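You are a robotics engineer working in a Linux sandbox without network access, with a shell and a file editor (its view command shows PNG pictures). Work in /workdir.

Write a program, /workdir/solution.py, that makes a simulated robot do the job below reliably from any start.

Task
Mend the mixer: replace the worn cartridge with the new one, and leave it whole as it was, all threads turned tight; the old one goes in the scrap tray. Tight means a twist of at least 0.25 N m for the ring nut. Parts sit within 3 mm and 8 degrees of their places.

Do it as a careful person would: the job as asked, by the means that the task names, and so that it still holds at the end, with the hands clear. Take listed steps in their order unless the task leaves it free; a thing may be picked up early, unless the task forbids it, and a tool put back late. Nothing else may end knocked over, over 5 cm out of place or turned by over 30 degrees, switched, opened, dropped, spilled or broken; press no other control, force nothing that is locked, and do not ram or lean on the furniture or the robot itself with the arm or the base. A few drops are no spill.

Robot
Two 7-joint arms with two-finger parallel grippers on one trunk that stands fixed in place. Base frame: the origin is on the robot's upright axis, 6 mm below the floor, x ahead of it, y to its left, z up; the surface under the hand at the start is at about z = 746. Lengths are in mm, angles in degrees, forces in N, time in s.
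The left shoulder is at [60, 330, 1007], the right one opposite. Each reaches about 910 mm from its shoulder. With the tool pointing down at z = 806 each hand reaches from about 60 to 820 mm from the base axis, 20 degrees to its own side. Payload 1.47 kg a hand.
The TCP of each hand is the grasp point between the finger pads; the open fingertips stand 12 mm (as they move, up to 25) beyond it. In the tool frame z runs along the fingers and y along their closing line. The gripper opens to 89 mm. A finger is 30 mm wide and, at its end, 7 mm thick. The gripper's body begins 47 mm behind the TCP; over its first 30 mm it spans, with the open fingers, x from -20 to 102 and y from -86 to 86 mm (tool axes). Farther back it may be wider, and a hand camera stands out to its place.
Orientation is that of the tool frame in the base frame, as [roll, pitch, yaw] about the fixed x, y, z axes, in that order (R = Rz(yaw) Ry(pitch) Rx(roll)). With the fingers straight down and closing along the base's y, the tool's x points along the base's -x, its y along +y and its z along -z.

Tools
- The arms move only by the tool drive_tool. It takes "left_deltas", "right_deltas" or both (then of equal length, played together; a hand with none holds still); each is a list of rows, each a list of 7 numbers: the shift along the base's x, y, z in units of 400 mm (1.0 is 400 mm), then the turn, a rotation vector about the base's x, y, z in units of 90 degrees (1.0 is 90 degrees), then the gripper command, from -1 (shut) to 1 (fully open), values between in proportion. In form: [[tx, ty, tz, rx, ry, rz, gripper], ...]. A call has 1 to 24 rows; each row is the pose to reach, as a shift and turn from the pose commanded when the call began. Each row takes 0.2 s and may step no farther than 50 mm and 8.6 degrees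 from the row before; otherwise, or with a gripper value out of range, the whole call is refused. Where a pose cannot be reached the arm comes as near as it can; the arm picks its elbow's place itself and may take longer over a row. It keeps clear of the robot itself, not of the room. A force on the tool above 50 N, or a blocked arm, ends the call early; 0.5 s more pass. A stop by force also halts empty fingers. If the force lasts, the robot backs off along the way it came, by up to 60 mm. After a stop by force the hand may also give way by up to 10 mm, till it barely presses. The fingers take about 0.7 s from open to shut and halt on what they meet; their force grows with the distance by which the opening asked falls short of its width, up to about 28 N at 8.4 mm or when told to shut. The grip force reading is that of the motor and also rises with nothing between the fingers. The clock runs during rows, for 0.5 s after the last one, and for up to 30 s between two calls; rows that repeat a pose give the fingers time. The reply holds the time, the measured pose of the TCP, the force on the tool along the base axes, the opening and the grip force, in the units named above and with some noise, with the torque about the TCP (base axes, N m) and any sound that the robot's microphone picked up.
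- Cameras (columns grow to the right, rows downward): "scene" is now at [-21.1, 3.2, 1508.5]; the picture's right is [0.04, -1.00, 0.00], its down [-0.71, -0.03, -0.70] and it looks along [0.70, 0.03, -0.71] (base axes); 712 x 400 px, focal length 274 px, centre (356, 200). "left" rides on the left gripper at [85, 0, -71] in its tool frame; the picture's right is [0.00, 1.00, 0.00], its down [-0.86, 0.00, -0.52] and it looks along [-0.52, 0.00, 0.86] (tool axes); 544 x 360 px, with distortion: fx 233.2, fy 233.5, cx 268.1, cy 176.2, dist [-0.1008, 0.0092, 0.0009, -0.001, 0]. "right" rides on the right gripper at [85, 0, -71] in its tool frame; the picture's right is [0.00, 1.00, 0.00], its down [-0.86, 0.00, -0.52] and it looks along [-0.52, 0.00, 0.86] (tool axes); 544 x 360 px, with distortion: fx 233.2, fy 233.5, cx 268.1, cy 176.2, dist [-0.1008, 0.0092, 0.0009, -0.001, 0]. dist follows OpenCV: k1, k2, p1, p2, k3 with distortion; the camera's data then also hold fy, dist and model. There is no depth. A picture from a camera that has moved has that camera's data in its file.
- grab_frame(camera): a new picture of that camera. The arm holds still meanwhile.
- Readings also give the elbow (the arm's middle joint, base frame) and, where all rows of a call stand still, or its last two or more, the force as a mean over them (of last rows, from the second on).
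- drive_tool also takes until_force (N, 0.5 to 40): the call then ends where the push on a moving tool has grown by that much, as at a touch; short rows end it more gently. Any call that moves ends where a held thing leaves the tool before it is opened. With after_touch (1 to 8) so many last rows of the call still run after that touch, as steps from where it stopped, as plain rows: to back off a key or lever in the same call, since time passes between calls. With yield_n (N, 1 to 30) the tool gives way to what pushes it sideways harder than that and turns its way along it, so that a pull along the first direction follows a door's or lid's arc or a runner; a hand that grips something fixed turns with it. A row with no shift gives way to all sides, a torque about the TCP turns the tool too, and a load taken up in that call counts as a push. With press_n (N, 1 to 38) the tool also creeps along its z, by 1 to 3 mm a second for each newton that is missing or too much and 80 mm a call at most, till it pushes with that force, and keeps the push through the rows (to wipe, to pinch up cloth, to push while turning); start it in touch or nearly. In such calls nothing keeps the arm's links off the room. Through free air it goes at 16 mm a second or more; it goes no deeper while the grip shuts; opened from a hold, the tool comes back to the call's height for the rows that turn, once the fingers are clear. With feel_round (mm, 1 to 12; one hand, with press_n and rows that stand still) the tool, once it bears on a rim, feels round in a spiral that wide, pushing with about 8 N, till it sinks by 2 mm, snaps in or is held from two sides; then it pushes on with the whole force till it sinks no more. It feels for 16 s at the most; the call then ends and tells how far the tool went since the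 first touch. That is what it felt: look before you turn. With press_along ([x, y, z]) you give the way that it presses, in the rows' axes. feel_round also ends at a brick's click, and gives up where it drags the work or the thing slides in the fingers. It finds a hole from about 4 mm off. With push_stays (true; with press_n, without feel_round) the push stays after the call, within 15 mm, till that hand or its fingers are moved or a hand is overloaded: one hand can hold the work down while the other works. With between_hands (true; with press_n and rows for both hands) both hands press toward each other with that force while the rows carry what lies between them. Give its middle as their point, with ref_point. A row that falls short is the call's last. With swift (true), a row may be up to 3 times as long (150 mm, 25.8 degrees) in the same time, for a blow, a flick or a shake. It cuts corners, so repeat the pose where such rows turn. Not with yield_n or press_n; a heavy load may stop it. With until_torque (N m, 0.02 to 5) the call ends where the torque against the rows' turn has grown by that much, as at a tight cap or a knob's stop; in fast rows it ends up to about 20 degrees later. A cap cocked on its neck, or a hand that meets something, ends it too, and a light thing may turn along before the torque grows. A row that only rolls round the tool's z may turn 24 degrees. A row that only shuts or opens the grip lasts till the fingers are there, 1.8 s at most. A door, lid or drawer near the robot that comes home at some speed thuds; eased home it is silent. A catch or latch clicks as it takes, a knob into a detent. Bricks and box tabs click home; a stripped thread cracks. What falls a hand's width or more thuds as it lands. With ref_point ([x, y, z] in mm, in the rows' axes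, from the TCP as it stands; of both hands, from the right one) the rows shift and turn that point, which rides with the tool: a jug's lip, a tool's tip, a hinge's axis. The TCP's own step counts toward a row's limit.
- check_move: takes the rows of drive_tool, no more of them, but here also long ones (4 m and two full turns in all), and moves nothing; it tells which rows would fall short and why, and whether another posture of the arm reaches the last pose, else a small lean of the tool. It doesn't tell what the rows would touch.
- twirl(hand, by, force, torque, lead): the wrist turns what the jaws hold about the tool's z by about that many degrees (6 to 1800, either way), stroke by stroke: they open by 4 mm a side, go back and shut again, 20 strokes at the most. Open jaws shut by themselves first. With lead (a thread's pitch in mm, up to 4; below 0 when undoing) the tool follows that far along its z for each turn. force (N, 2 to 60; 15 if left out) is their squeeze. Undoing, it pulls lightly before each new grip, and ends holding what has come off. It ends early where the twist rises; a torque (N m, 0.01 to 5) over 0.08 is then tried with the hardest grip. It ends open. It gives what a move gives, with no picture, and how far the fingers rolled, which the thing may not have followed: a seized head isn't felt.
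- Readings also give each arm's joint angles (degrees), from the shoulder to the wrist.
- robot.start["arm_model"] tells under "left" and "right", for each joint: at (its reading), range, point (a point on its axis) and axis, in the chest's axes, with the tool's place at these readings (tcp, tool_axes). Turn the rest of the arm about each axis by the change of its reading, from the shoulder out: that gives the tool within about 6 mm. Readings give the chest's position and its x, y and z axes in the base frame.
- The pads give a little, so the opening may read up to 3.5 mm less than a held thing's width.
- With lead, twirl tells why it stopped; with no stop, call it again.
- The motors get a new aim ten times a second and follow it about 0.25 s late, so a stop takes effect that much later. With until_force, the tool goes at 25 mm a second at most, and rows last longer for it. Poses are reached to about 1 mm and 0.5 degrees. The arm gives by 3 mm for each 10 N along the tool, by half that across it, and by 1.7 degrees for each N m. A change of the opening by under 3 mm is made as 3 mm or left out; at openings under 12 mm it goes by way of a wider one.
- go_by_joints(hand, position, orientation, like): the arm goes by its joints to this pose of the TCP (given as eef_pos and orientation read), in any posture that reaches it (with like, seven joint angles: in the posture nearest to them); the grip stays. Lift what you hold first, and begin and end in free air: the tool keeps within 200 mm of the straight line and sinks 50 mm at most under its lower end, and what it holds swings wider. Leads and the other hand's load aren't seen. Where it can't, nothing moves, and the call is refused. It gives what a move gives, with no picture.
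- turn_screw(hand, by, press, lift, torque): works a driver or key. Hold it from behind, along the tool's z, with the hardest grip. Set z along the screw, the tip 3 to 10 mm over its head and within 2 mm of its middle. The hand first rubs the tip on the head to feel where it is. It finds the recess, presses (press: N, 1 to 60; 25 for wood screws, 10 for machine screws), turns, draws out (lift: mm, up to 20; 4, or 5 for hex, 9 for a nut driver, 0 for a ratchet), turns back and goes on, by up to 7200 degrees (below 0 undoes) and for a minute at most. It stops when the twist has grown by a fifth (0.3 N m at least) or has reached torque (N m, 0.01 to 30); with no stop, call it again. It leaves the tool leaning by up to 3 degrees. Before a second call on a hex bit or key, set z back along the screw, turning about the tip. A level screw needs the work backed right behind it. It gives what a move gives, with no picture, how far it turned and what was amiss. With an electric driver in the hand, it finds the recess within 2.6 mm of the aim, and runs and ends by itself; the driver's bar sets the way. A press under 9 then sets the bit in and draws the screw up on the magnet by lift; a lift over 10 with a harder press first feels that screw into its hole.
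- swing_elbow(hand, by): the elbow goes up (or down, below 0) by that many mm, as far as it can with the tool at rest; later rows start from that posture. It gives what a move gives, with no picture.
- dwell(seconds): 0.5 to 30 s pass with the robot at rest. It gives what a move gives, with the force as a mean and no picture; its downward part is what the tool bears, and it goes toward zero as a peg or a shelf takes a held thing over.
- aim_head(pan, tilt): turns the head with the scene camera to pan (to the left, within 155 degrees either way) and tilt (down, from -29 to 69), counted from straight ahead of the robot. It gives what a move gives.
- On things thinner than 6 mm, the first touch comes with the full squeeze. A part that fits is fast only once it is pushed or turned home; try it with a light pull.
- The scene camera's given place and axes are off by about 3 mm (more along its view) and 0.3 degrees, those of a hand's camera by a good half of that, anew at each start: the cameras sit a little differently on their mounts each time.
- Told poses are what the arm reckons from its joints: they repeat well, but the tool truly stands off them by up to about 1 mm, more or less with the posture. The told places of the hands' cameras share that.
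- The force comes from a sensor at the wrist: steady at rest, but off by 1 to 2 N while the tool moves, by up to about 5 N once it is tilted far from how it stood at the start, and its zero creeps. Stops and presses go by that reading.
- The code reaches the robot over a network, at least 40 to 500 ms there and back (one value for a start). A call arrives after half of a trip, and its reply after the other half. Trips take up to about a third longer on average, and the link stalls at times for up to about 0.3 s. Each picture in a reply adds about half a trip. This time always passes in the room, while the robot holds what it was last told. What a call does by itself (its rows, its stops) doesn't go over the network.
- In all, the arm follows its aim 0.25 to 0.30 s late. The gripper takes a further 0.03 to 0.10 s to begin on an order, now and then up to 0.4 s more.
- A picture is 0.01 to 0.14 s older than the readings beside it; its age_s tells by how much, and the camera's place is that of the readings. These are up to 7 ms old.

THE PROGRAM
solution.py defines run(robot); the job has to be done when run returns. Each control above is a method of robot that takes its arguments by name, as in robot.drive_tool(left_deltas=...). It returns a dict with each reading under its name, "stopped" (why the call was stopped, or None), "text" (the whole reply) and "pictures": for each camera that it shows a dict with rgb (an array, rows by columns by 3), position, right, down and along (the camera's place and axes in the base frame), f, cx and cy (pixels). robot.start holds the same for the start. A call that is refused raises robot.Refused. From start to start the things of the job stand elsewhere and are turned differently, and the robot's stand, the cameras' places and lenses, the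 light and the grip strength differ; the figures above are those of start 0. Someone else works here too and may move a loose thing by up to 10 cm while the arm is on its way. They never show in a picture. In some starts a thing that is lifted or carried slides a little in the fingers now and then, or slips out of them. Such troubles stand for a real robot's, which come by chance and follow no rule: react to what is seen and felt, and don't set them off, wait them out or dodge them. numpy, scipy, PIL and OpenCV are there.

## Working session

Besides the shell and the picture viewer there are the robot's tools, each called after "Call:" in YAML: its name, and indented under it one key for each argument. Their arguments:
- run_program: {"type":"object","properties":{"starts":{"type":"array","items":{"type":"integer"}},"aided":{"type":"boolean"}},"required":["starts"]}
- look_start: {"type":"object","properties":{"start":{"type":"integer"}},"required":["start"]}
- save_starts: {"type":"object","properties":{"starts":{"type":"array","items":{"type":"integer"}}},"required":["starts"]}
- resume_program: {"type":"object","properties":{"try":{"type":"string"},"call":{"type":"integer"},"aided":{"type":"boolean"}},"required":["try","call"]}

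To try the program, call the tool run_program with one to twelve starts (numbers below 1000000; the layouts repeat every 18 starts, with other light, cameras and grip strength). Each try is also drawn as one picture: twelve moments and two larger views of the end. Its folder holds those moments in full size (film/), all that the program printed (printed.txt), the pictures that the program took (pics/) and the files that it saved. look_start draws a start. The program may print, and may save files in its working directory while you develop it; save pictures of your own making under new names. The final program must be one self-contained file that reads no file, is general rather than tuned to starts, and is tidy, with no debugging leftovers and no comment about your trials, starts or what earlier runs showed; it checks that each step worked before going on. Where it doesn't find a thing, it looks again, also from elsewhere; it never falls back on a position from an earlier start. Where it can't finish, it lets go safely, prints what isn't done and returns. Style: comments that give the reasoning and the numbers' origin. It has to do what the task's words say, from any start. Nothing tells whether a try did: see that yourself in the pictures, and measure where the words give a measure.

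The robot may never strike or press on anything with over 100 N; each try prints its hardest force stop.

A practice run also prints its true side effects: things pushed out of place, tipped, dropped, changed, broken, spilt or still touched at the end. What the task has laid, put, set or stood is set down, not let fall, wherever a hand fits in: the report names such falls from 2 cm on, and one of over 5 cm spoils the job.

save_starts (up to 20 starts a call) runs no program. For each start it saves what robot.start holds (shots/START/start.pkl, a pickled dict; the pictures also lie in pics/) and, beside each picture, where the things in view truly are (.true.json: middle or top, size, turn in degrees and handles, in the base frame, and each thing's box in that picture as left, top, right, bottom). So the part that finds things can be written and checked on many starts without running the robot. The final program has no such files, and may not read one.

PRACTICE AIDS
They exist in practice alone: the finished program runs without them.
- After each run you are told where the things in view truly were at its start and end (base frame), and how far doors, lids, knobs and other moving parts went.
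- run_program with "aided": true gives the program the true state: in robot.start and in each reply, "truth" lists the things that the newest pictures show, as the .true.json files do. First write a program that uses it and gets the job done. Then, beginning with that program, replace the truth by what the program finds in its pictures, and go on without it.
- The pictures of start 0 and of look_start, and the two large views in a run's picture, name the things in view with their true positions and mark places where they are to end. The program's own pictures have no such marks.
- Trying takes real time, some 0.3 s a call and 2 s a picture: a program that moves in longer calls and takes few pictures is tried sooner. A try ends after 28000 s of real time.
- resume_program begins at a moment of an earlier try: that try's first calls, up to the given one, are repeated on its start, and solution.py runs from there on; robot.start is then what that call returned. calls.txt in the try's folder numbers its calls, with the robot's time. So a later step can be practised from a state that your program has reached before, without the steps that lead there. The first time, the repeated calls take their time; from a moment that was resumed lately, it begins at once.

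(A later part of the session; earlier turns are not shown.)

View /workdir/pics/m.png

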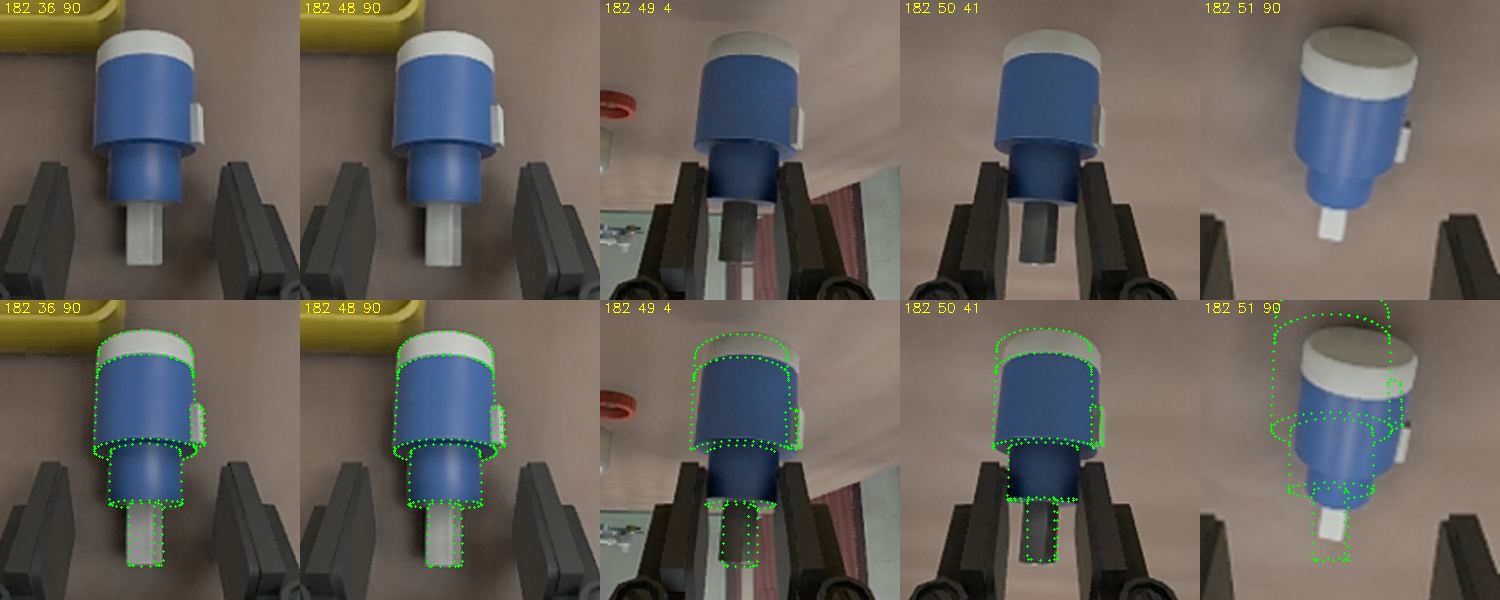

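```bash
cd /workdir && ls && wc -l src/*.py && cat src/00_geometry.py src/20_view.py
```

```text
__pycache__
data
dev
old
pics
runs
shots
solution.py
src
start0
  117 src/00_geometry.py
  222 src/20_view.py
  248 src/30_things.py
  171 src/40_hand.py
  621 src/50_job.py
 1379 total
"""Replaces the worn cartridge of a mixer tap.

Lever, dome, stop ring and ring nut come off and are parked on the table, the worn cartridge goes into the scrap
tray, the new one into the tap, and the four parts go back. Every thing is found by laying its outline over the hand
cameras' pictures: on the table before it is gripped, and again in the fingers before it is put anywhere.
Lengths are in mm, angles in degrees, forces in N; poses are 4 x 4 matrices.
"""
import collections
import contextlib
import itertools
import math
from functools import cache, cached_property

import cv2
import numpy as np
from numpy.linalg import inv, norm
from scipy.linalg import expm
from scipy.spatial.transform import Rotation

X, Y, UP = np.eye(3)


class Trouble(Exception):
    """A step failed and the program knows no way on."""


class Lost(Exception):
    """The carried part has left the fingers."""


# ------------------------------------------------------------------------------------------------ geometry

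def wrap(angle):
    return (angle + 180.0) % 360.0 - 180.0


def bearing(vector):
    return math.degrees(math.atan2(vector[1], vector[0]))


def at(xy, z):
    return np.array([xy[0], xy[1], z], float)


def frame(place=(0, 0, 0), axes=np.eye(3)):
    pose = np.eye(4)
    pose[:3, :3], pose[:3, 3] = axes, place
    return pose


def turn(rotvec, about=(0, 0, 0)):
    axes = Rotation.from_rotvec(rotvec, degrees=True).as_matrix()
    return frame(about - axes @ about, axes)


def rotvec_of(pose):
    return Rotation.from_matrix(pose[:3, :3]).as_rotvec(degrees=True)


def swing_between(start, end):
    """The least turn that takes one direction into another."""
    return Rotation.align_vectors([end], [start])[0].as_rotvec(degrees=True)


def place_of(pose):
    return pose[:3, 3].copy()


def heading_of(pose):
    return bearing(pose[:3, 0])


def tilt_of(pose):
    return math.degrees(math.acos(np.clip(pose[2, 2], -1, 1)))


def raised(pose, by):
    return frame(by * UP) @ pose


def moved(pose, points):
    return np.asarray(points, float) @ pose[:3, :3].T + pose[:3, 3]


def apart(a, b):
    """Level distance between two poses."""
    return norm(a[:2, 3] - b[:2, 3])


def alike(a, b, mm, degrees):
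    return apart(a, b) < mm and norm(rotvec_of(a @ inv(b))) < degrees


def standing(place, heading=0.0):
    return frame(place) @ turn(heading * UP)


def tool_pose(place, heading, lean=0.0):
    """Fingers down with the camera's side toward `heading`; `lean` tips the camera's side up."""
    return standing(place, heading) @ turn(-lean * Y) @ turn(180 * X)


# The ways in which a fit may change a pose, each scaled to how far off the pose is likely to be.

def slide(by):
    return frame(by) - np.eye(4)


def swing(rotvec, about):
    cross = np.cross(np.eye(3), np.radians(rotvec))
    return frame(-cross @ about, np.eye(3) + cross) - np.eye(4)


def grow(share, about):
    return frame(-share * about, (1 + share) * np.eye(3)) - np.eye(4)


# ------------------------------------------------------------------------------------------------ pictures

def tip_reach(opening):
    """How far the fingertips stand beyond the TCP: they swing on 55 mm links (12 mm open, 25 at most)."""
    return math.sqrt(55.0 ** 2 - ((opening - 18.0) / 2) ** 2) - 30.1


def disc(across):
    return cv2.getStructuringElement(cv2.MORPH_ELLIPSE, (across, across))


def camera_pose(picture):
    return frame(picture['position'], np.column_stack([picture[axis] for axis in ('right', 'down', 'along')]))


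class View:
    """A hand camera's picture, with the tool's pose, the camera's place on the tool and the fingers' opening."""

    def __init__(self, picture, tool, mount, opening):
        self.rgb, self.tool, self.opening = picture['rgb'], tool, opening
        self.camera = tool @ mount
        self.eye = place_of(self.camera)
        self.focal = np.array([picture['f'], picture.get('fy', picture['f'])])
        self.centre = np.array([picture['cx'], picture['cy']])
        self.dist = picture.get('dist', np.zeros(5))
        self.rows, self.columns = self.rgb.shape[:2]

    def project(self, points):
        local = moved(inv(self.camera), points)
        x, y = np.moveaxis(local[..., :2] / np.maximum(local[..., 2:], 1.0), -1, 0)
        k1, k2, p1, p2, k3 = self.dist
        r2 = np.minimum(x * x + y * y, 4.0)
        radial = 1 + r2 * (k1 + r2 * (k2 + r2 * k3)) + 2 * (p1 * y + p2 * x)
        return np.stack([x * radial + p2 * r2, y * radial + p1 * r2], -1) * self.focal + self.centre

    def index(self, pixels):
        """Row and column of the nearest pixel; what falls outside the picture lands on its border."""
        column, row = np.moveaxis(np.rint(np.clip(pixels, 0, [self.columns - 1, self.rows - 1])).astype(int), -1, 0)
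        return row, column

    @cached_property
    def cover(self):
        """0 where the room shows, 1 on the fingers and their links, 2 on the gripper's body and the border."""
        cover = np.zeros((self.rows, self.columns), np.uint8)
        half, tip = self.opening / 2, tip_reach(self.opening)
        for side in (-1, 1):
            corners = [(17, half - 2, tip + 1), (17, half + 10, tip + 1), (-16, half - 2, tip), (-16, half - 2, -70),
                       (16, half + 22, tip - 44), (16, 64 + half / 2, -55), (0, 64 + half / 2, -70)]
            pixels = self.project(moved(self.tool, np.multiply(corners, [1, side, 1])))
            cv2.fillPoly(cover, [np.int32(pixels[[1, 0, 2, 3, 6, 5, 4]])], 1)
        cover[-36:] = cover[:3] = cover[:, :3] = cover[:, -3:] = 2
        return cover

    def shows(self, points):
        """Which points the gripper leaves in sight. The camera sits midway, so no finger hides what is between them."""
        between = np.abs(moved(inv(self.tool), points)[..., 1]) < self.opening / 2 - 0.5
        return self.cover[self.index(self.project(points))] <= between

    @cached_property
    def hues(self):
        """Log red/green and log blue/green, less the camera's colour cast as the grey gripper body shows it."""
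        tones = np.log(cv2.GaussianBlur(self.rgb.astype(np.float32), (0, 0), 1.0) + 4)
        hues = tones[..., ::2] - tones[..., 1:2]
        middle = self.columns // 2
        return hues - np.median(hues[-6:, middle - 60:middle + 60], axis=(0, 1))

    @cached_property
    def slopes(self):
        """The colour gradient's products xx, xy, yy, in units of the picture's grain (most of it is bare table)."""
        smooth = cv2.GaussianBlur(self.rgb.astype(np.float32), (0, 0), 0.8)
        light = cv2.GaussianBlur(smooth, (0, 0), 6) + 25                   # so that edges in the shade count too
        dx, dy = (cv2.Scharr(smooth, cv2.CV_32F, *order) / light for order in ((1, 0), (0, 1)))
        slopes = np.dstack([(dx * dx).sum(2), (dx * dy).sum(2), (dy * dy).sum(2)])
        return slopes / max(np.percentile(slopes[::3, ::3, 0] + slopes[::3, ::3, 2], 40), 0.02)

    @cached_property
    def bare(self):
        """Where the bare table shows: the largest patch that has the commonest hue and no edges."""
        calm = (cv2.GaussianBlur(self.slopes[..., 0] + self.slopes[..., 2], (0, 0), 1.2) < 8) & (self.cover == 0)
        wood = np.median(self.hues[calm], axis=0)
        alike = norm(cv2.GaussianBlur(self.hues, (0, 0), 1.5) - wood, axis=2) < 0.12 + 0.55 * norm(wood)
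        patches = cv2.morphologyEx(np.uint8(calm & alike), cv2.MORPH_OPEN, np.ones((5, 5)))
        labels = cv2.connectedComponents(patches, connectivity=4)[1]
        return labels == 1 + np.argmax(np.bincount(labels.ravel(), minlength=2)[1:])

    def steepness(self, pixels, normals):
        """How strong an edge runs across each normal, for a row of pixels per normal."""
        xx, xy, yy = np.moveaxis(cv2.remap(self.slopes, np.float32(pixels), None, cv2.INTER_CUBIC), -1, 0)
        nx, ny = normals[:, :1], normals[:, 1:]
        across = xx * nx * nx + 2 * xy * nx * ny + yy * ny * ny
        return np.sqrt(np.maximum(across - 2 * (xx + yy - across), 0))

    @cached_property
    def edge_maps(self):
        """For each of 12 directions, near 1 within a pixel or two of a thin edge that runs that way."""
        xx, xy, yy = np.moveaxis(self.slopes, -1, 0)
        angle, size = np.arctan2(2 * xy, xx - yy) / 2, np.sqrt(np.hypot(2 * xy, xx - yy))
        thin = cv2.Canny(np.int16(20 * size * np.cos(angle)), np.int16(20 * size * np.sin(angle)), 40, 70, L2gradient=True)
        worth = (thin > 0) * np.minimum(size / 6, 1)
        maps = [worth * np.clip(4 * np.cos(2 * (angle - k * math.pi / 12)) - 2.6, 0, 1) for k in range(12)]
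        return np.array([cv2.GaussianBlur(cv2.dilate(m, np.ones((3, 3))), (0, 0), 0.8) for m in maps], np.float16)


class Shape:
    """A thing's form about the middle of its foot: a turned profile (radius, height; from the foot outward, up and
    inward again) and blocks along its x (from x, to x, half width, bottom, top, rise toward the far end)."""

    SPACING = 2.5
    RAY = np.cumsum(np.linspace(0.8, 4.5, 45))

    def __init__(self, profile=(), blocks=(), lines=(), scale=1.0):
        self.profile = scale * np.array(profile, float).reshape(-1, 2)
        self.blocks = scale * np.array(blocks, float).reshape(-1, 6)
        lines = list(scale * np.array(lines, float))
        for x0, x1, half, z0, z1, rise in self.blocks:
            corners = np.array([(x, y, z + up) for x, up in ((x0, 0), (x1, rise)) for y in (-half, half) for z in (z0, z1)])
            lines += [corners[[k, k + bit]] for k in range(8) for bit in (1, 2, 4) if not k & bit]
        self.creases = [self.line(*ends) for ends in lines]
        self.bends = []                                                    # gentle ones, which show only as contour
        for before, corner, after in zip(np.roll(self.profile, 1, 0), self.profile, np.roll(self.profile, -1, 0)):
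            if abs(wrap(bearing(after - corner) - bearing(corner - before))) < 40:
                self.bends.append((self.rim(*corner), corner - before, after - corner))
            elif corner[0] > 0:
                self.creases.append(self.rim(*corner))
        self.points = np.vstack(self.creases + [rim for rim, _, _ in self.bends])[:, :3]
        self.section = np.zeros((800, 400), np.uint8)                      # the profile's area, 5 cells to the mm
        if len(self.profile):
            cv2.fillPoly(self.section, [np.int32(np.rint(5 * self.profile + [0, 1]))], 1)
            self.section = cv2.erode(self.section, np.ones((5, 5)))

    def line(self, start, end):
        count = max(1, round(norm(end - start) / self.SPACING))
        shares = (np.arange(count)[:, None] + 0.5) / count
        return np.hstack([start + shares * (end - start), np.tile((end - start) / norm(end - start), (count, 1))])

    def rim(self, radius, height):
        angles = np.linspace(0, 2 * math.pi, 4 * math.ceil(math.pi / 2 * radius / self.SPACING), endpoint=False)
        cos, sin = np.cos(angles), np.sin(angles)
        return np.column_stack([radius * cos, radius * sin, 0 * cos + height, -sin, cos, 0 * cos])

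    def holds(self, points):
        x, y, z = np.moveaxis(points, -1, 0)
        inside = self.section[np.clip(5 * z + 1.5, 0, 799).astype(int), np.clip(5 * np.hypot(x, y) + 0.5, 0, 399).astype(int)] > 0
        for x0, x1, half, z0, z1, rise in self.blocks:
            level = z - rise * (x - x0) / (x1 - x0)
            inside |= np.min([x - x0, x1 - x, half - np.abs(y), level - z0, z1 - level], axis=0) > 0.15
        return inside

    def outline(self, pose, view):
        """The creases and the round walls' contours that the view can see: points and their normals in the picture."""
        eye = moved(inv(pose), view.eye)
        pieces = list(self.creases)
        for rim, *walls in self.bends:
            sight = eye - rim[:, :3]
            outward = (sight[:, :2] * rim[:, :2]).sum(1) / norm(rim[0, :2])
            faces = [dz * outward > dr * sight[:, 2] for dr, dz in walls]
            pieces.append(rim[faces[0] != faces[1]])
        for (r0, z0), (r1, z1) in zip(self.profile, self.profile[1:]):
            cos = (r0 + (r1 - r0) * (eye[2] - z0) / (z1 - z0)) / max(norm(eye[:2]), 1e-6) if z1 > z0 else 2
            if abs(cos) < 1:
                for angle in math.atan2(eye[1], eye[0]) + math.acos(cos) * np.array([-1, 1]):
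                    way = np.array([math.cos(angle), math.sin(angle)])
                    pieces.append(self.line(at(r0 * way, z0), at(r1 * way, z1)))
        points, tangents = np.hsplit(np.vstack(pieces), 2)
        sights = (eye - points) / norm(eye - points, axis=1, keepdims=True)
        seen = ~self.holds(points[:, None] + self.RAY[:, None] * sights[:, None]).any(1) & view.shows(moved(pose, points))
        points, ahead = moved(pose, points[seen]), moved(pose, points[seen] + tangents[seen])
        along = view.project(ahead) - view.project(points)
        return points, along[:, ::-1] * [1, -1] / (norm(along, axis=1, keepdims=True) + 1e-9)

    def scores(self, pose, view, shifts):
        """For each shift of the pose: the outline's points on edges of the picture, less those that miss."""
        points, normals = self.outline(pose, view)
        ways = np.rint(np.arctan2(normals[:, 1], normals[:, 0]) * 12 / math.pi).astype(int) % 12
        hits = view.edge_maps[(ways, *view.index(view.project(points + shifts[:, None])))]
        return hits.sum(1, dtype=float) - 0.3 * len(points)

    def fit(self, pose, views, freedoms, reaches=(4, 3, 2, 2, 1.5)):
        """Draws the outline onto the nearest edges, looking `reaches` pixels to either side in turn.
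        Gives the pose and the share of the outline that has an edge within a pixel."""
        freedoms, amounts, start = np.array(freedoms), np.zeros(len(freedoms)), pose
        for reach in reaches:
            offsets = np.arange(-reach, reach + 0.01, 0.125)
            rates, gaps, weights = [], [], []
            for view in views:
                points, normals = self.outline(pose, view)
                if not len(points):
                    continue
                pixels = view.project(points)
                steep = view.steepness(pixels[:, None] + offsets[:, None] * normals[:, None], normals)
                peaks = (steep[:, 1:-1] >= steep[:, :-2]) & (steep[:, 1:-1] > steep[:, 2:])
                worth = peaks * np.maximum(steep[:, 1:-1] - 1.5, 0)
                best = np.argmax(np.sqrt(worth) * np.exp(-(offsets[1:-1] / reach) ** 2), axis=1)
                gaps.append(offsets[1:-1][best])
                weights.append(np.minimum(worth[np.arange(len(best)), best] / 3, 1))
                nudged = np.array([view.project(points + 0.01 * moved(way, points)) for way in freedoms])
                rates.append(100 * ((nudged - pixels) * normals).sum(2).T)
            if not rates:
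                return pose, 0.0
            rates, gaps, weights = np.vstack(rates), np.hstack(gaps), np.hstack(weights)
            step = np.zeros(len(freedoms))
            for _ in range(5):
                trust = weights / (1 + ((gaps - rates @ step) / (0.3 * reach)) ** 2)
                step = np.linalg.solve(rates.T * trust @ rates + np.eye(len(step)), rates.T @ (trust * gaps) - amounts)
            amounts += step
            pose = expm(np.tensordot(amounts, freedoms, 1)) @ start
        return pose, float((weights * (np.abs(gaps - rates @ step) < 1)).sum() / (len(gaps) + 5))


# The contour of the fully open fingers as their camera sees it, in the tool's axes.
FINGERS = Shape(lines=[np.multiply(ends, [1, side, 1]) for side in (-1, 1) for ends in (
    ((11, 44.4, 10.4), (-11, 44.4, 10.4)), ((-14.1, 44.4, 5), (-14.1, 44.4, -28)),
    ((15, 46.5, 10.5), (15, 51, 10.5)), ((15, 52, 8), (15, 52, -3)))])


def true_mount(view):
    """The camera sits some mm off its told place; the open fingers in its picture show by how much."""
    view.cover = np.zeros_like(view.cover)
    seen, match = FINGERS.fit(view.tool, [view], [slide(6 * axis) for axis in (X, Y, UP)], (12, 9, 6, 4, 3, 2, 2))
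    return inv(seen) @ view.camera if match > 0.7 else None
```

```bash
cd /workdir && cat src/30_things.py
```

```text
# ------------------------------------------------------------------------------------------------ things

# Hues as the lowest and the highest (log red/green, log blue/green).
SLATE, BLUE = ((-1, 0.08), (-0.02, 1)), ((-3, 0.25), (-0.05, 3))
YELLOW, BRASS = ((-0.2, -4), (0.6, -0.5)), ((-0.1, -4), (0.7, -0.3))
RED, BROWN, CHROME = ((0.35, -1.2), (3, 0.9)), ((0, -0.9), (0.7, -0.03)), ((-0.3, -0.1), (0.1, 0.35))

# The tap's drawing, for a lever hub of 40 mm; all its parts scale together.
SIDES = (-1, 1)
TAP = dict(
    profile=[(0, 3.7), (26, 3.7), (25.6, 40), (24.7, 79.3), (19, 79.3), (19, 95), (0, 95)],
    blocks=[(-53.1, 53.1, 67.3, 0, 3.7, 0), (24, 114, 12.3, 43, 50.2, 11)])
WHOLE_TAP = dict(
    profile=TAP['profile'][:4] + [(24.7, 102), (23.8, 107), (21, 111), (20, 114.5), (20, 131), (17.4, 138.3), (6.6, 138.3),
                                  (6.6, 138.4), (0, 138.4)],
    blocks=TAP['blocks'] + [(19, 76.7, 9.2, 130.5, 133.5, 7.6)])
LEVER = dict(
    profile=[(0, 0.1), (6.3, 0.1), (6.3, 0), (19.5, 0), (20.1, 17.3), (17.4, 23.8), (6.6, 23.8), (6.6, 23.9), (0, 23.9)],
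    blocks=[(19, 76.4, 9.3, 16, 18.6, 8)])
DOME = dict(profile=[(22.7, 0), (25, 0), (25, 23), (24.3, 27), (20.8, 31), (16, 34.3), (12.2, 34.5), (13.5, 30), (21, 19)])
RING = dict(profile=[(12.5, 0), (16, 0), (16, 7.8), (12.5, 7.8)])
NUT = dict(profile=[(19, 0), (22.3, 0), (22.3, 14.5), (12, 14.5), (12, 12.6), (19, 12.6)])
CARTRIDGE = dict(
    profile=[(0, 0), (16.4, 0), (16.4, 8.3), (16.5, 8.3), (16.5, 35.1), (11.3, 35.1), (11.3, 51.6), (0, 51.6)],
    blocks=[(-4.1, 4.1, 4.1, 51.6, 69.7, 0), (16, 19.2, 2.6, 22.2, 34.2, 0)])
# The tray's rim, outside and inside, without its rounded corners.
TRAY = dict(lines=[((side * x, -38, 27), (side * x, 38, 27)) for side in SIDES for x in (62.5, 59)]
            + [((-52, side * y, 27), (52, side * y, 27)) for side in SIDES for y in (48, 44.5)])


class Thing:
    """Something known by its outline and by the hue of a circle (radius, height) on it."""

    def __init__(self, name, form, hues, circle, headings, scale=1.0):
        self.name, self.hues, self.headings = name, hues, headings
        self.shape = Shape(**form, scale=scale)
        self.circle = self.shape.rim(*np.multiply(circle, scale))[:, :3]
        self.pose = None

    def coloured(self, view):
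        return cv2.inRange(view.hues, *np.float32(self.hues)) > 0

    def rests(self):
        """The ways it can rest on the table, about the origin."""
        heading = 0 if self.pose is None else heading_of(self.pose)
        return [turn((heading + more) * UP) for more in self.headings]

    def guesses(self, view, places):
        """Poses that it may have, judged by one picture."""
        return [pose for pose, match in [self.search(view, places, self.rests())] if match > 0.3]

    def heights(self, pose=None):
        return moved(self.pose if pose is None else pose, self.shape.points)[:, 2]

    def fit(self, pose, views, more=(), reaches=(4, 3, 2, 2, 1.5)):
        """Slides and turns it on the table (and in `more` ways). Gives the pose and how well it matches, 0 to 1."""
        freedoms = [slide(5 * X), slide(5 * Y), *more]
        if len(self.headings) > 1 or 45 < tilt_of(pose) < 135:
            freedoms.append(swing(8 * UP, place_of(pose)))
        pose, match = self.shape.fit(pose, views, freedoms, reaches)
        view = views[-1]
        share = self.coloured(view)[view.index(view.project(moved(pose, self.circle)))].mean()
        return pose, match * min(1.0, 0.4 + 2 * share)

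    def search(self, view, places, rests):
        """The best match in a picture among these places, and how good it is."""
        radius, height = self.circle[0, 0], self.circle[0, 2]
        span = int(2.5 * radius * view.focal[0] / max(view.eye[2] - places[0, 2] - height, 80))
        dense = cv2.blur(np.float32(self.coloured(view) & ~view.bare & (view.cover == 0)), (span, span))
        dense[view.cover > 0] = 0
        places = places[dense[view.index(view.project(places + height * UP))] > 0.14]
        # The outline changes with the angle of view, so it is drawn anew for each tile of places.
        tiles = np.unique((places - places[:1])[:, :2] // (40 + 2 * radius), axis=0, return_inverse=True)[1].ravel()
        guesses = []
        for tile in set(tiles):
            group = places[tiles == tile]
            middle = group.mean(0)
            for rest in rests:
                scores = self.shape.scores(frame(middle) @ rest, view, group - middle)
                guesses.append((scores.max(), frame(group[scores.argmax()]) @ rest))
        guesses.sort(key=lambda guess: -guess[0])
        return max((self.fit(pose, [view]) for _, pose in guesses[:8]), key=lambda found: found[1], default=(None, 0.0))


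class Tray(Thing):
    def __init__(self):
        super().__init__('scrap tray', TRAY, YELLOW, (35, 15), range(0, 180, 6))

    def fit(self, pose, views, more=(), reaches=(6, 4, 3, 2, 2, 1.5)):
        """Its length and its width may each be some percent off the drawing."""
        stretches = [pose @ np.diag(shares) @ inv(pose) for shares in 0.01 * np.eye(4)[:2]]
        pose, match = super().fit(pose, views, [*more, *stretches], reaches)
        return standing(place_of(pose), heading_of(pose)), match


class Part(Thing):
    """A part of the tap. seat: its foot's height in the tap; width: across the wall that is gripped; band: how far over
    its foot the pads begin; laid: how far over its seat it may stop when it has slid on freely; lean: how far the tool
    may lean on it at the tap; pressed_at: the opening at which the fingertips fit its top; rolls: how it may lie."""

    def __init__(self, name, form, hues, circle, scale, fixing, seat, width, band, laid, lean,
                 headings=(0,), pressed_at=0, rolls=(0,)):
        super().__init__(name, form, hues, circle, headings, scale)
        self.seat, self.width, self.band, self.laid = np.multiply([seat, width, band, laid], scale)
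        self.fixing, self.lean, self.pressed_at, self.rolls = fixing, lean, pressed_at, rolls
        (self.radius, self.crown), self.tall = self.shape.profile.max(0), self.shape.points[:, 2].max()
        self.span = 2 * self.radius + 12                                    # the opening that clears it
        self.home = self.grip = None

    def faces(self):
        """Resting on its foot, on its side and on its top."""
        return [np.eye(4), frame((self.band, 0, self.radius)) @ turn(-90 * Y), raised(turn(180 * X), self.crown)]

    def guesses(self, view, places):
        """It may have fallen on another face, or back on the tap. A plain ring is the same either way up, and a
        cartridge doesn't stand on its stem."""
        upright, lying, upturned = self.faces()
        finds = [self.search(view, places, [turn(heading * UP) @ lying @ turn(roll * UP)
                                            for heading in range(0, 360, 9) for roll in self.rolls])]
        if self.fixing in ('snap', 'thread'):
            finds.append(self.search(view, places, [rest @ upturned for rest in self.rests()]))
        if self.pose is not None and apart(self.pose, self.home) < 80:
            finds.append(self.search(view, place_of(self.home) + np.outer(np.arange(45), UP), self.rests()))
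        return super().guesses(view, places) + [pose for pose, match in finds if match > 0.3]

    def grip_from(self, side, lean, band):
        """The tool's pose on the part. The more it leans, the nearer the pads' lowest corner comes to the axis."""
        tool, sign = tool_pose((0, 0, 0), 0, lean), math.copysign(1, lean)
        corner = moved(tool, (-15 * sign, 0, tip_reach(self.width)))
        out = sign * np.interp(abs(lean), (5, 30, 62, 90), (-15, -7, -1.5, 12))
        return turn(side * UP) @ frame((out, 0, band) - corner) @ tool

    @cached_property
    def all_grips(self):
        """Grips with a cost: from the top, deep or shallow, and from the foot. Steep ones stand a fallen part up."""
        kinds = [(0, np.eye(4), self.band), (20, self.faces()[2], self.crown - 11)]
        if self.tall > 20:
            kinds.append((25, np.eye(4), 10))
        leans = {sign * lean for sign in SIDES for lean in (0, 5, 10, 15, 20, 28, 40, 62, 90)}
        grips = [(cost, end @ self.grip_from(side, lean, band))
                 for cost, end, band in kinds for side in range(0, 360, 10) for lean in leans]
        return [(cost, grip) for cost, grip in grips if not gripper_meets(moved(inv(grip), self.shape.points), self.span - 3)]

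    def grips(self, from_tap, to_tap):
        """Those that serve at the tap, if it comes from there or goes there. To unscrew, the tool stands upright."""
        lean = 0 if from_tap and self.fixing == 'thread' else self.lean if from_tap or to_tap else 180
        return [(cost, grip) for cost, grip in self.all_grips
                if tilt_of(grip) > 179 - lean and (lean == 180 or self.leaves_foot_free(grip))]

    def leaves_foot_free(self, grip):
        return moved(grip, gripper_points(round(self.width)))[:, 2].min() > self.band - 4

    def second_grips(self, first):
        """Upright grips from the top that leave room for a hand that holds the part by the grip `first`."""
        fingers = moved(first, gripper_points(round(self.width)))
        return [grip for cost, grip in self.all_grips
                if not cost and tilt_of(grip) > 179 and not gripper_meets(moved(inv(grip), fingers), self.width, 3.5)]

    @cached_property
    def passing_grips(self):
        return [(cost, grip) for cost, grip in self.all_grips if tilt_of(grip) < 91 and self.second_grips(grip)]


class Cartridge(Part):
    """Its lug has to enter the slot on the spout's side of the tap."""

    def __init__(self, name, hues, scale):
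        super().__init__(name, CARTRIDGE, hues, (12, 30), scale, 'lug', 59.2, 22.9, 38.3, 33.5, 20, range(0, 90, 15), rolls=(0, 45))

    def fit(self, pose, views, more=(), reaches=(4, 3, 2, 2, 1.5)):
        """It may have rolled any way, and the square stem matches at each quarter turn: the lug tells, if it shows."""
        pose, _ = super().fit(pose, views, more, reaches)
        lying = tilt_of(pose) > 45
        spins = [pose @ turn(angle * UP) for angle in range(0, 360, 10 if lying else 90)]
        scores = np.sum([[self.shape.scores(spun, view, np.zeros((1, 3)))[0] for spun in spins] for view in views], axis=0)
        pose = spins[scores.argmax() if scores.max() > scores[0] + 3 else 0]
        return super().fit(pose, views, [*more] + [swing(8 * pose[:3, 2], place_of(pose))] * lying, (3, 2, 1.5))

    def grips(self, from_tap, to_tap):
        """When it lies, it is taken by its body: the neck is shorter than a pad is wide. On its way into the tap the
        camera has to see the lug."""
        grips = [(cost, grip, to_tap * abs(heading_of(grip))) for cost, grip in super().grips(from_tap, to_tap)
                 if cost or tilt_of(grip) > 135]
        return [(cost + 0.2 * off, grip) for cost, grip, off in grips if off < 55]


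def make_parts(scale):
    return (Part('lever', LEVER, CHROME, (12, 22), scale, 'snap', 114.5, 40.0, 2.5, 5, 15, range(0, 360, 5), rolls=(-98, 98)),
            Part('dome', DOME, CHROME, (18, 31), scale, 'snap', 79.3, 49.3, 2.5, 5, 15, pressed_at=22),
            Part('stop ring', RING, RED, (14, 6), scale, 'none', 99.3, 31.2, 1.0, 3, 5),
            Part('ring nut', NUT, BRASS, (17, 13), scale, 'thread', 85.0, 44.0, 1.8, 7.5, 10),
            Cartridge('worn cartridge', BROWN, scale), Cartridge('new cartridge', BLUE, scale))


class Table:
    """A map of the table within the arms' reach: where it is bare, and how high things stand on it."""

    CELL, CORNER, CELLS = 3.0, np.array([280.0, -660.0]), (270, 440)

    def __init__(self):
        self.level = 746.0                    # the task's figure, good to about 10 mm till the tap is measured
        self.known = np.zeros(self.CELLS, np.uint8)
        self.things = []

    def places(self, where):
        cells = np.argwhere(where)
        return np.column_stack([self.CORNER + self.CELL * cells, np.full(len(cells), self.level)])

    def index(self, points):
        cells = np.clip(np.rint((points[..., :2] - self.CORNER) / self.CELL).astype(int), 0, np.subtract(self.CELLS, 1))
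        return cells[..., 0], cells[..., 1]

    def distance_from(self, where):
        return self.CELL * cv2.distanceTransform(np.uint8(where == 0), cv2.DIST_L2, 5)

    def chart(self, views):
        """A cell is bare if any view shows it so; the others may have had something in the way."""
        places = self.places(np.ones(self.CELLS))
        bare = np.any([view.bare[view.index(view.project(places))] for view in views], axis=0)
        self.known = cv2.morphologyEx(np.uint8(bare.reshape(self.CELLS)), cv2.MORPH_CLOSE, np.ones((5, 5)))

    def top(self, unseen):
        """The places where something may stand: known ones, and those up to `unseen` mm from them."""
        return self.places(self.distance_from(self.known) < unseen)

    def enter(self, thing):
        """What a found thing and its shadow cover is no longer unknown."""
        self.things.append(thing)
        hull = cv2.convexHull(np.int32(np.column_stack(self.index(moved(thing.pose, thing.shape.points))[::-1])))
        self.known |= self.distance_from(cv2.fillConvexPoly(np.zeros_like(self.known), hull, 1)) < 12

    def relief(self, without=()):
        """Heights over the table, 3 mm too wide and too high. What is unknown is taken to rise away from the robot
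        as the instruction card does: at 70 degrees, to 270 mm."""
        heights = np.zeros(self.CELLS, np.float32)
        for row in range(1, self.CELLS[0]):
            heights[row] = np.where(self.known[row], 0, np.minimum(heights[row - 1] + 2.75 * self.CELL, 270))
        for thing in self.things:
            if thing.pose is not None and thing not in without:
                points, edges = moved(thing.pose, thing.shape.points), np.zeros_like(heights)
                np.maximum.at(edges, self.index(points), points[:, 2] - self.level + 3)
                heights = np.maximum(heights, cv2.morphologyEx(edges, cv2.MORPH_CLOSE, disc(11)))
        return cv2.dilate(heights, disc(3))

    def clearance(self, points, relief):
        return (points[:, 2] - self.level - relief[self.index(points)]).min()
```

```bash
cd /workdir && cat src/40_hand.py
```

```text
# ------------------------------------------------------------------------------------------------ arms

def gripper_boxes(opening):
    """Half of the tool in its own axes: fingertip, finger, knuckle, body, camera and wrist, each with a mesh width."""
    half, tip = opening / 2, tip_reach(opening)
    return [((-15, half, tip - 14), (15, half + 8, tip), 7), ((-15, half, tip - 42), (15, half + 12, tip - 14), 8),
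            ((-18, half, tip - 62), (18, half + 24, tip - 42), 10), ((-24, 0, -77), (24, 54 + 0.75 * half, -45), 10),
            ((20, 0, -100), (106, 28, -44), 13), ((-45, 0, -300), (45, 55, -77), 20)]


@cache
def gripper_points(opening):
    points = np.vstack([list(itertools.product(*(np.linspace(a, b, math.ceil((b - a) / step) + 1) for a, b in zip(low, high))))
                        for low, high, step in gripper_boxes(opening)])
    return np.vstack([points, points * [1, -1, 1]])


def gripper_meets(points, opening, margin=1.0):
    folded = np.column_stack([points[:, 0], np.abs(points[:, 1]), points[:, 2]])
    return any(((folded + margin > low) & (folded - margin < high)).all(1).any() for low, high, _ in gripper_boxes(opening))


Wrist = collections.namedtuple('Wrist', 'bend side roll')


class Hand:
    """One arm: its last readings, its reach, its camera and its moves."""

    # From the arm model: the two long links, the angle at which the forearm's axis is cranked off its link, and the
    # way from the wrist sideways and then along the tool to the TCP.
    UPPER_ARM, FOREARM, CRANK, WRIST_SIDE, WRIST_BACK = 297.7, 351.2, 12.7, 76.0, 247.0

    def __init__(self, robot, side):
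        self.robot, self.side, self.sign = robot, side, 1 if side == 'left' else -1
        self.shoulder = np.add(robot.start['arm_model'][side]['point'][0], robot.start['chest position'])
        self.rest = tool_pose((330, 400 * self.sign, 1050), 0)
        self.opening, self.told = 89.0, ''
        self.load = self.mount = self.rest_joints = None
        self.note(robot.start)
        self.idle_force = self.force
        self.told_mount = inv(self.pose) @ camera_pose(robot.start['pictures'][side])

    def note(self, reply):
        def read(name):
            return np.array(reply[f'{self.side}_{name}'], float)
        self.pose = frame(read('eef_pos'), Rotation.from_euler('xyz', read('orientation'), degrees=True).as_matrix())
        self.force, self.width, self.joints = read('wrist_force'), float(read('grip_width')), read('joint angles')
        self.stopped = reply['stopped']
        self.told += reply['text']
        if self.load and (self.width < 5 or 'left the tool' in reply['text']):
            self.load.pose = self.pose @ inv(self.load.grip)
            self.load = None
            raise Lost

    def look(self):
        picture = self.robot.grab_frame(camera=self.side)['pictures'][self.side]
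        tool = camera_pose(picture) @ inv(self.told_mount)
        if self.mount is None and self.width > 88:
            self.mount = true_mount(View(picture, tool, self.told_mount, self.width))
        return View(picture, tool, self.told_mount if self.mount is None else self.mount, self.width)

    def points(self, opening=0):
        """The tool, opened at least so far, and what it carries, in the tool's axes."""
        points = gripper_points(round(max(self.width, opening)))
        return np.vstack([points, moved(inv(self.load.grip), self.load.shape.points)]) if self.load else points

    def spare_reach(self, pose):
        """How many mm the arm has left before it is stretched."""
        along = pose[:3, 2]
        flange = place_of(pose) - self.WRIST_BACK * along - self.shoulder
        axial = flange @ along
        return self.UPPER_ARM + self.FOREARM - math.hypot(axial, norm(flange - axial * along) - self.WRIST_SIDE)

    def within_reach(self, pose):
        """Leans the tool away from the shoulder as far as needed: a stretched elbow may snap through and stick."""
        across = np.cross(place_of(pose) - self.shoulder, UP)
        for _ in range(50):
            if self.spare_reach(pose) < 12:
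                pose = turn(across / norm(across), place_of(pose)) @ pose
        return pose

    def wrist(self, pose):
        """With the elbow up: how far the wrist is bent and to which side, and the last joint's angle."""
        along = pose[:3, 2]
        flange = wrist = place_of(pose) - self.WRIST_BACK * along - self.shoulder
        for _ in range(3):
            span = min(norm(wrist), self.UPPER_ARM + self.FOREARM - 1)
            pitch = (math.asin(wrist[2] / norm(wrist)) - math.radians(self.CRANK)
                     - math.acos((span ** 2 + self.FOREARM ** 2 - self.UPPER_ARM ** 2) / (2 * span * self.FOREARM)))
            outward = at(wrist, 0) / norm(wrist[:2])
            forearm = math.cos(pitch) * outward + math.sin(pitch) * UP
            link = forearm - (forearm @ along) * along
            wrist = flange - self.WRIST_SIDE * link / norm(link)
        bend = (along @ (math.sin(pitch) * outward - math.cos(pitch) * UP), outward[0] * along[1] - outward[1] * along[0])
        return Wrist(math.degrees(math.acos(forearm @ along)), bearing(bend), bearing(link @ pose[:3, :2]))

    def twisted(self):
        """Whether the elbow has snapped through or the wrist has flipped, so that planned poses are out of reach."""
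        return self.joints[3] < 24 or abs(self.sign * self.joints[6] - self.wrist(self.pose).roll) > 80

    def line(self, start, end, step):
        """Rows from start to end, rolling the way that keeps the last joint inside its range."""
        tilt = swing_between(start[:3, 2], end[:3, 2])
        roll, shift = -heading_of(inv(turn(tilt) @ start) @ end), place_of(end) - place_of(start)
        if abs(roll) > 20:
            sweep = wrap(bearing(place_of(end) - self.shoulder) - bearing(place_of(start) - self.shoulder))
            roll -= 360 * round((self.sign * self.joints[6] + roll - sweep - self.wrist(end).roll) / 360)
        count = max(1, math.ceil(norm(shift) / step), math.ceil(math.hypot(roll, norm(tilt)) / 7.5))
        return [frame(place_of(start) + share * shift, (turn(share * tilt) @ start @ turn(-share * roll * UP))[:3, :3])
                for share in np.arange(1, count + 1) / count]

    def drive(self, poses, **options):
        """False if the rows were stopped."""
        start = self.pose
        for first in range(0, len(poses), 24):
            chunk = poses[first:first + 24]
            rows = [np.r_[(place_of(pose) - place_of(start)) / 400, rotvec_of(pose @ inv(start)) / 90,
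                          self.opening / 44.5 - 1].tolist() for pose in chunk]
            self.note(self.robot.drive_tool(**{f'{self.side}_deltas': rows}, **options))
            if self.stopped:
                return False
            start = chunk[-1]
        return True

    def go(self, pose, step=20.0):
        return self.drive(self.line(self.pose, pose, step))

    def settle(self, pose, within=0.35):
        """Creeps to a pose; False if something is in the way. The joints stick by about 0.5 mm, so small errors are
        taken up in part only."""
        for _ in range(5):
            off, askew = place_of(pose) - place_of(self.pose), rotvec_of(pose @ inv(self.pose))
            error = max(norm(off * [1, 1, 0.5]), 0.7 * norm(askew))
            if error < within:
                break
            nudge = frame(0.75 * off) @ turn(0.75 * askew, place_of(self.pose)) @ self.pose
            if not self.drive(self.line(self.pose, pose, 5) if error > 2 else [nudge], until_force=4):
                return False
        return True

    def open_to(self, opening):
        self.opening = float(np.clip(opening, 0, 89))
        self.drive([self.pose])

    def sink(self, depth, beyond=0.0):
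        """Goes down by `depth`, and slowly by `beyond` more, till something is felt. True if it was."""
        slow = raised(self.pose, -max(depth - 4, 0) if beyond else -depth)
        poses = self.line(self.pose, slow, 4) + self.line(slow, raised(self.pose, -depth - beyond), 1.5)
        return not self.drive(poses, until_force=3)

    def strain(self, way, limit, done):
        """Pulls (way 1) or pushes (-1) along the vertical till done(mm gone, load) or the load passes `limit`.
        The loaded arm sags sideways and would jam the part, so each step also takes out the side force and drift."""
        start, asked = self.pose, np.eye(4)
        for _ in range(45):
            force, gone = self.force - self.idle_force, place_of(self.pose) - place_of(start)
            finished = done(way * gone[2], -way * force[2])
            if finished or -way * force[2] > limit or self.stopped and asked[2, 3]:
                break
            step = frame(at(0.15 * force - 0.4 * gone, 3 * way), turn(0.4 * rotvec_of(start @ inv(self.pose)))[:3, :3])
            asked = frame(place_of(asked) + place_of(step), (step @ asked)[:3, :3])
            self.go(frame(place_of(self.pose) + place_of(step), (step @ self.pose)[:3, :3]), step=1.6)
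        if not self.stopped:                                               # take the strain off the arm again
            self.go(frame(place_of(self.pose) - place_of(asked) + gone[2] * UP, (inv(asked) @ self.pose)[:3, :3]), step=6)
        return finished

    def twirl(self, **arguments):
        self.told = ''
        self.note(self.robot.twirl(hand=self.side, **arguments))
```

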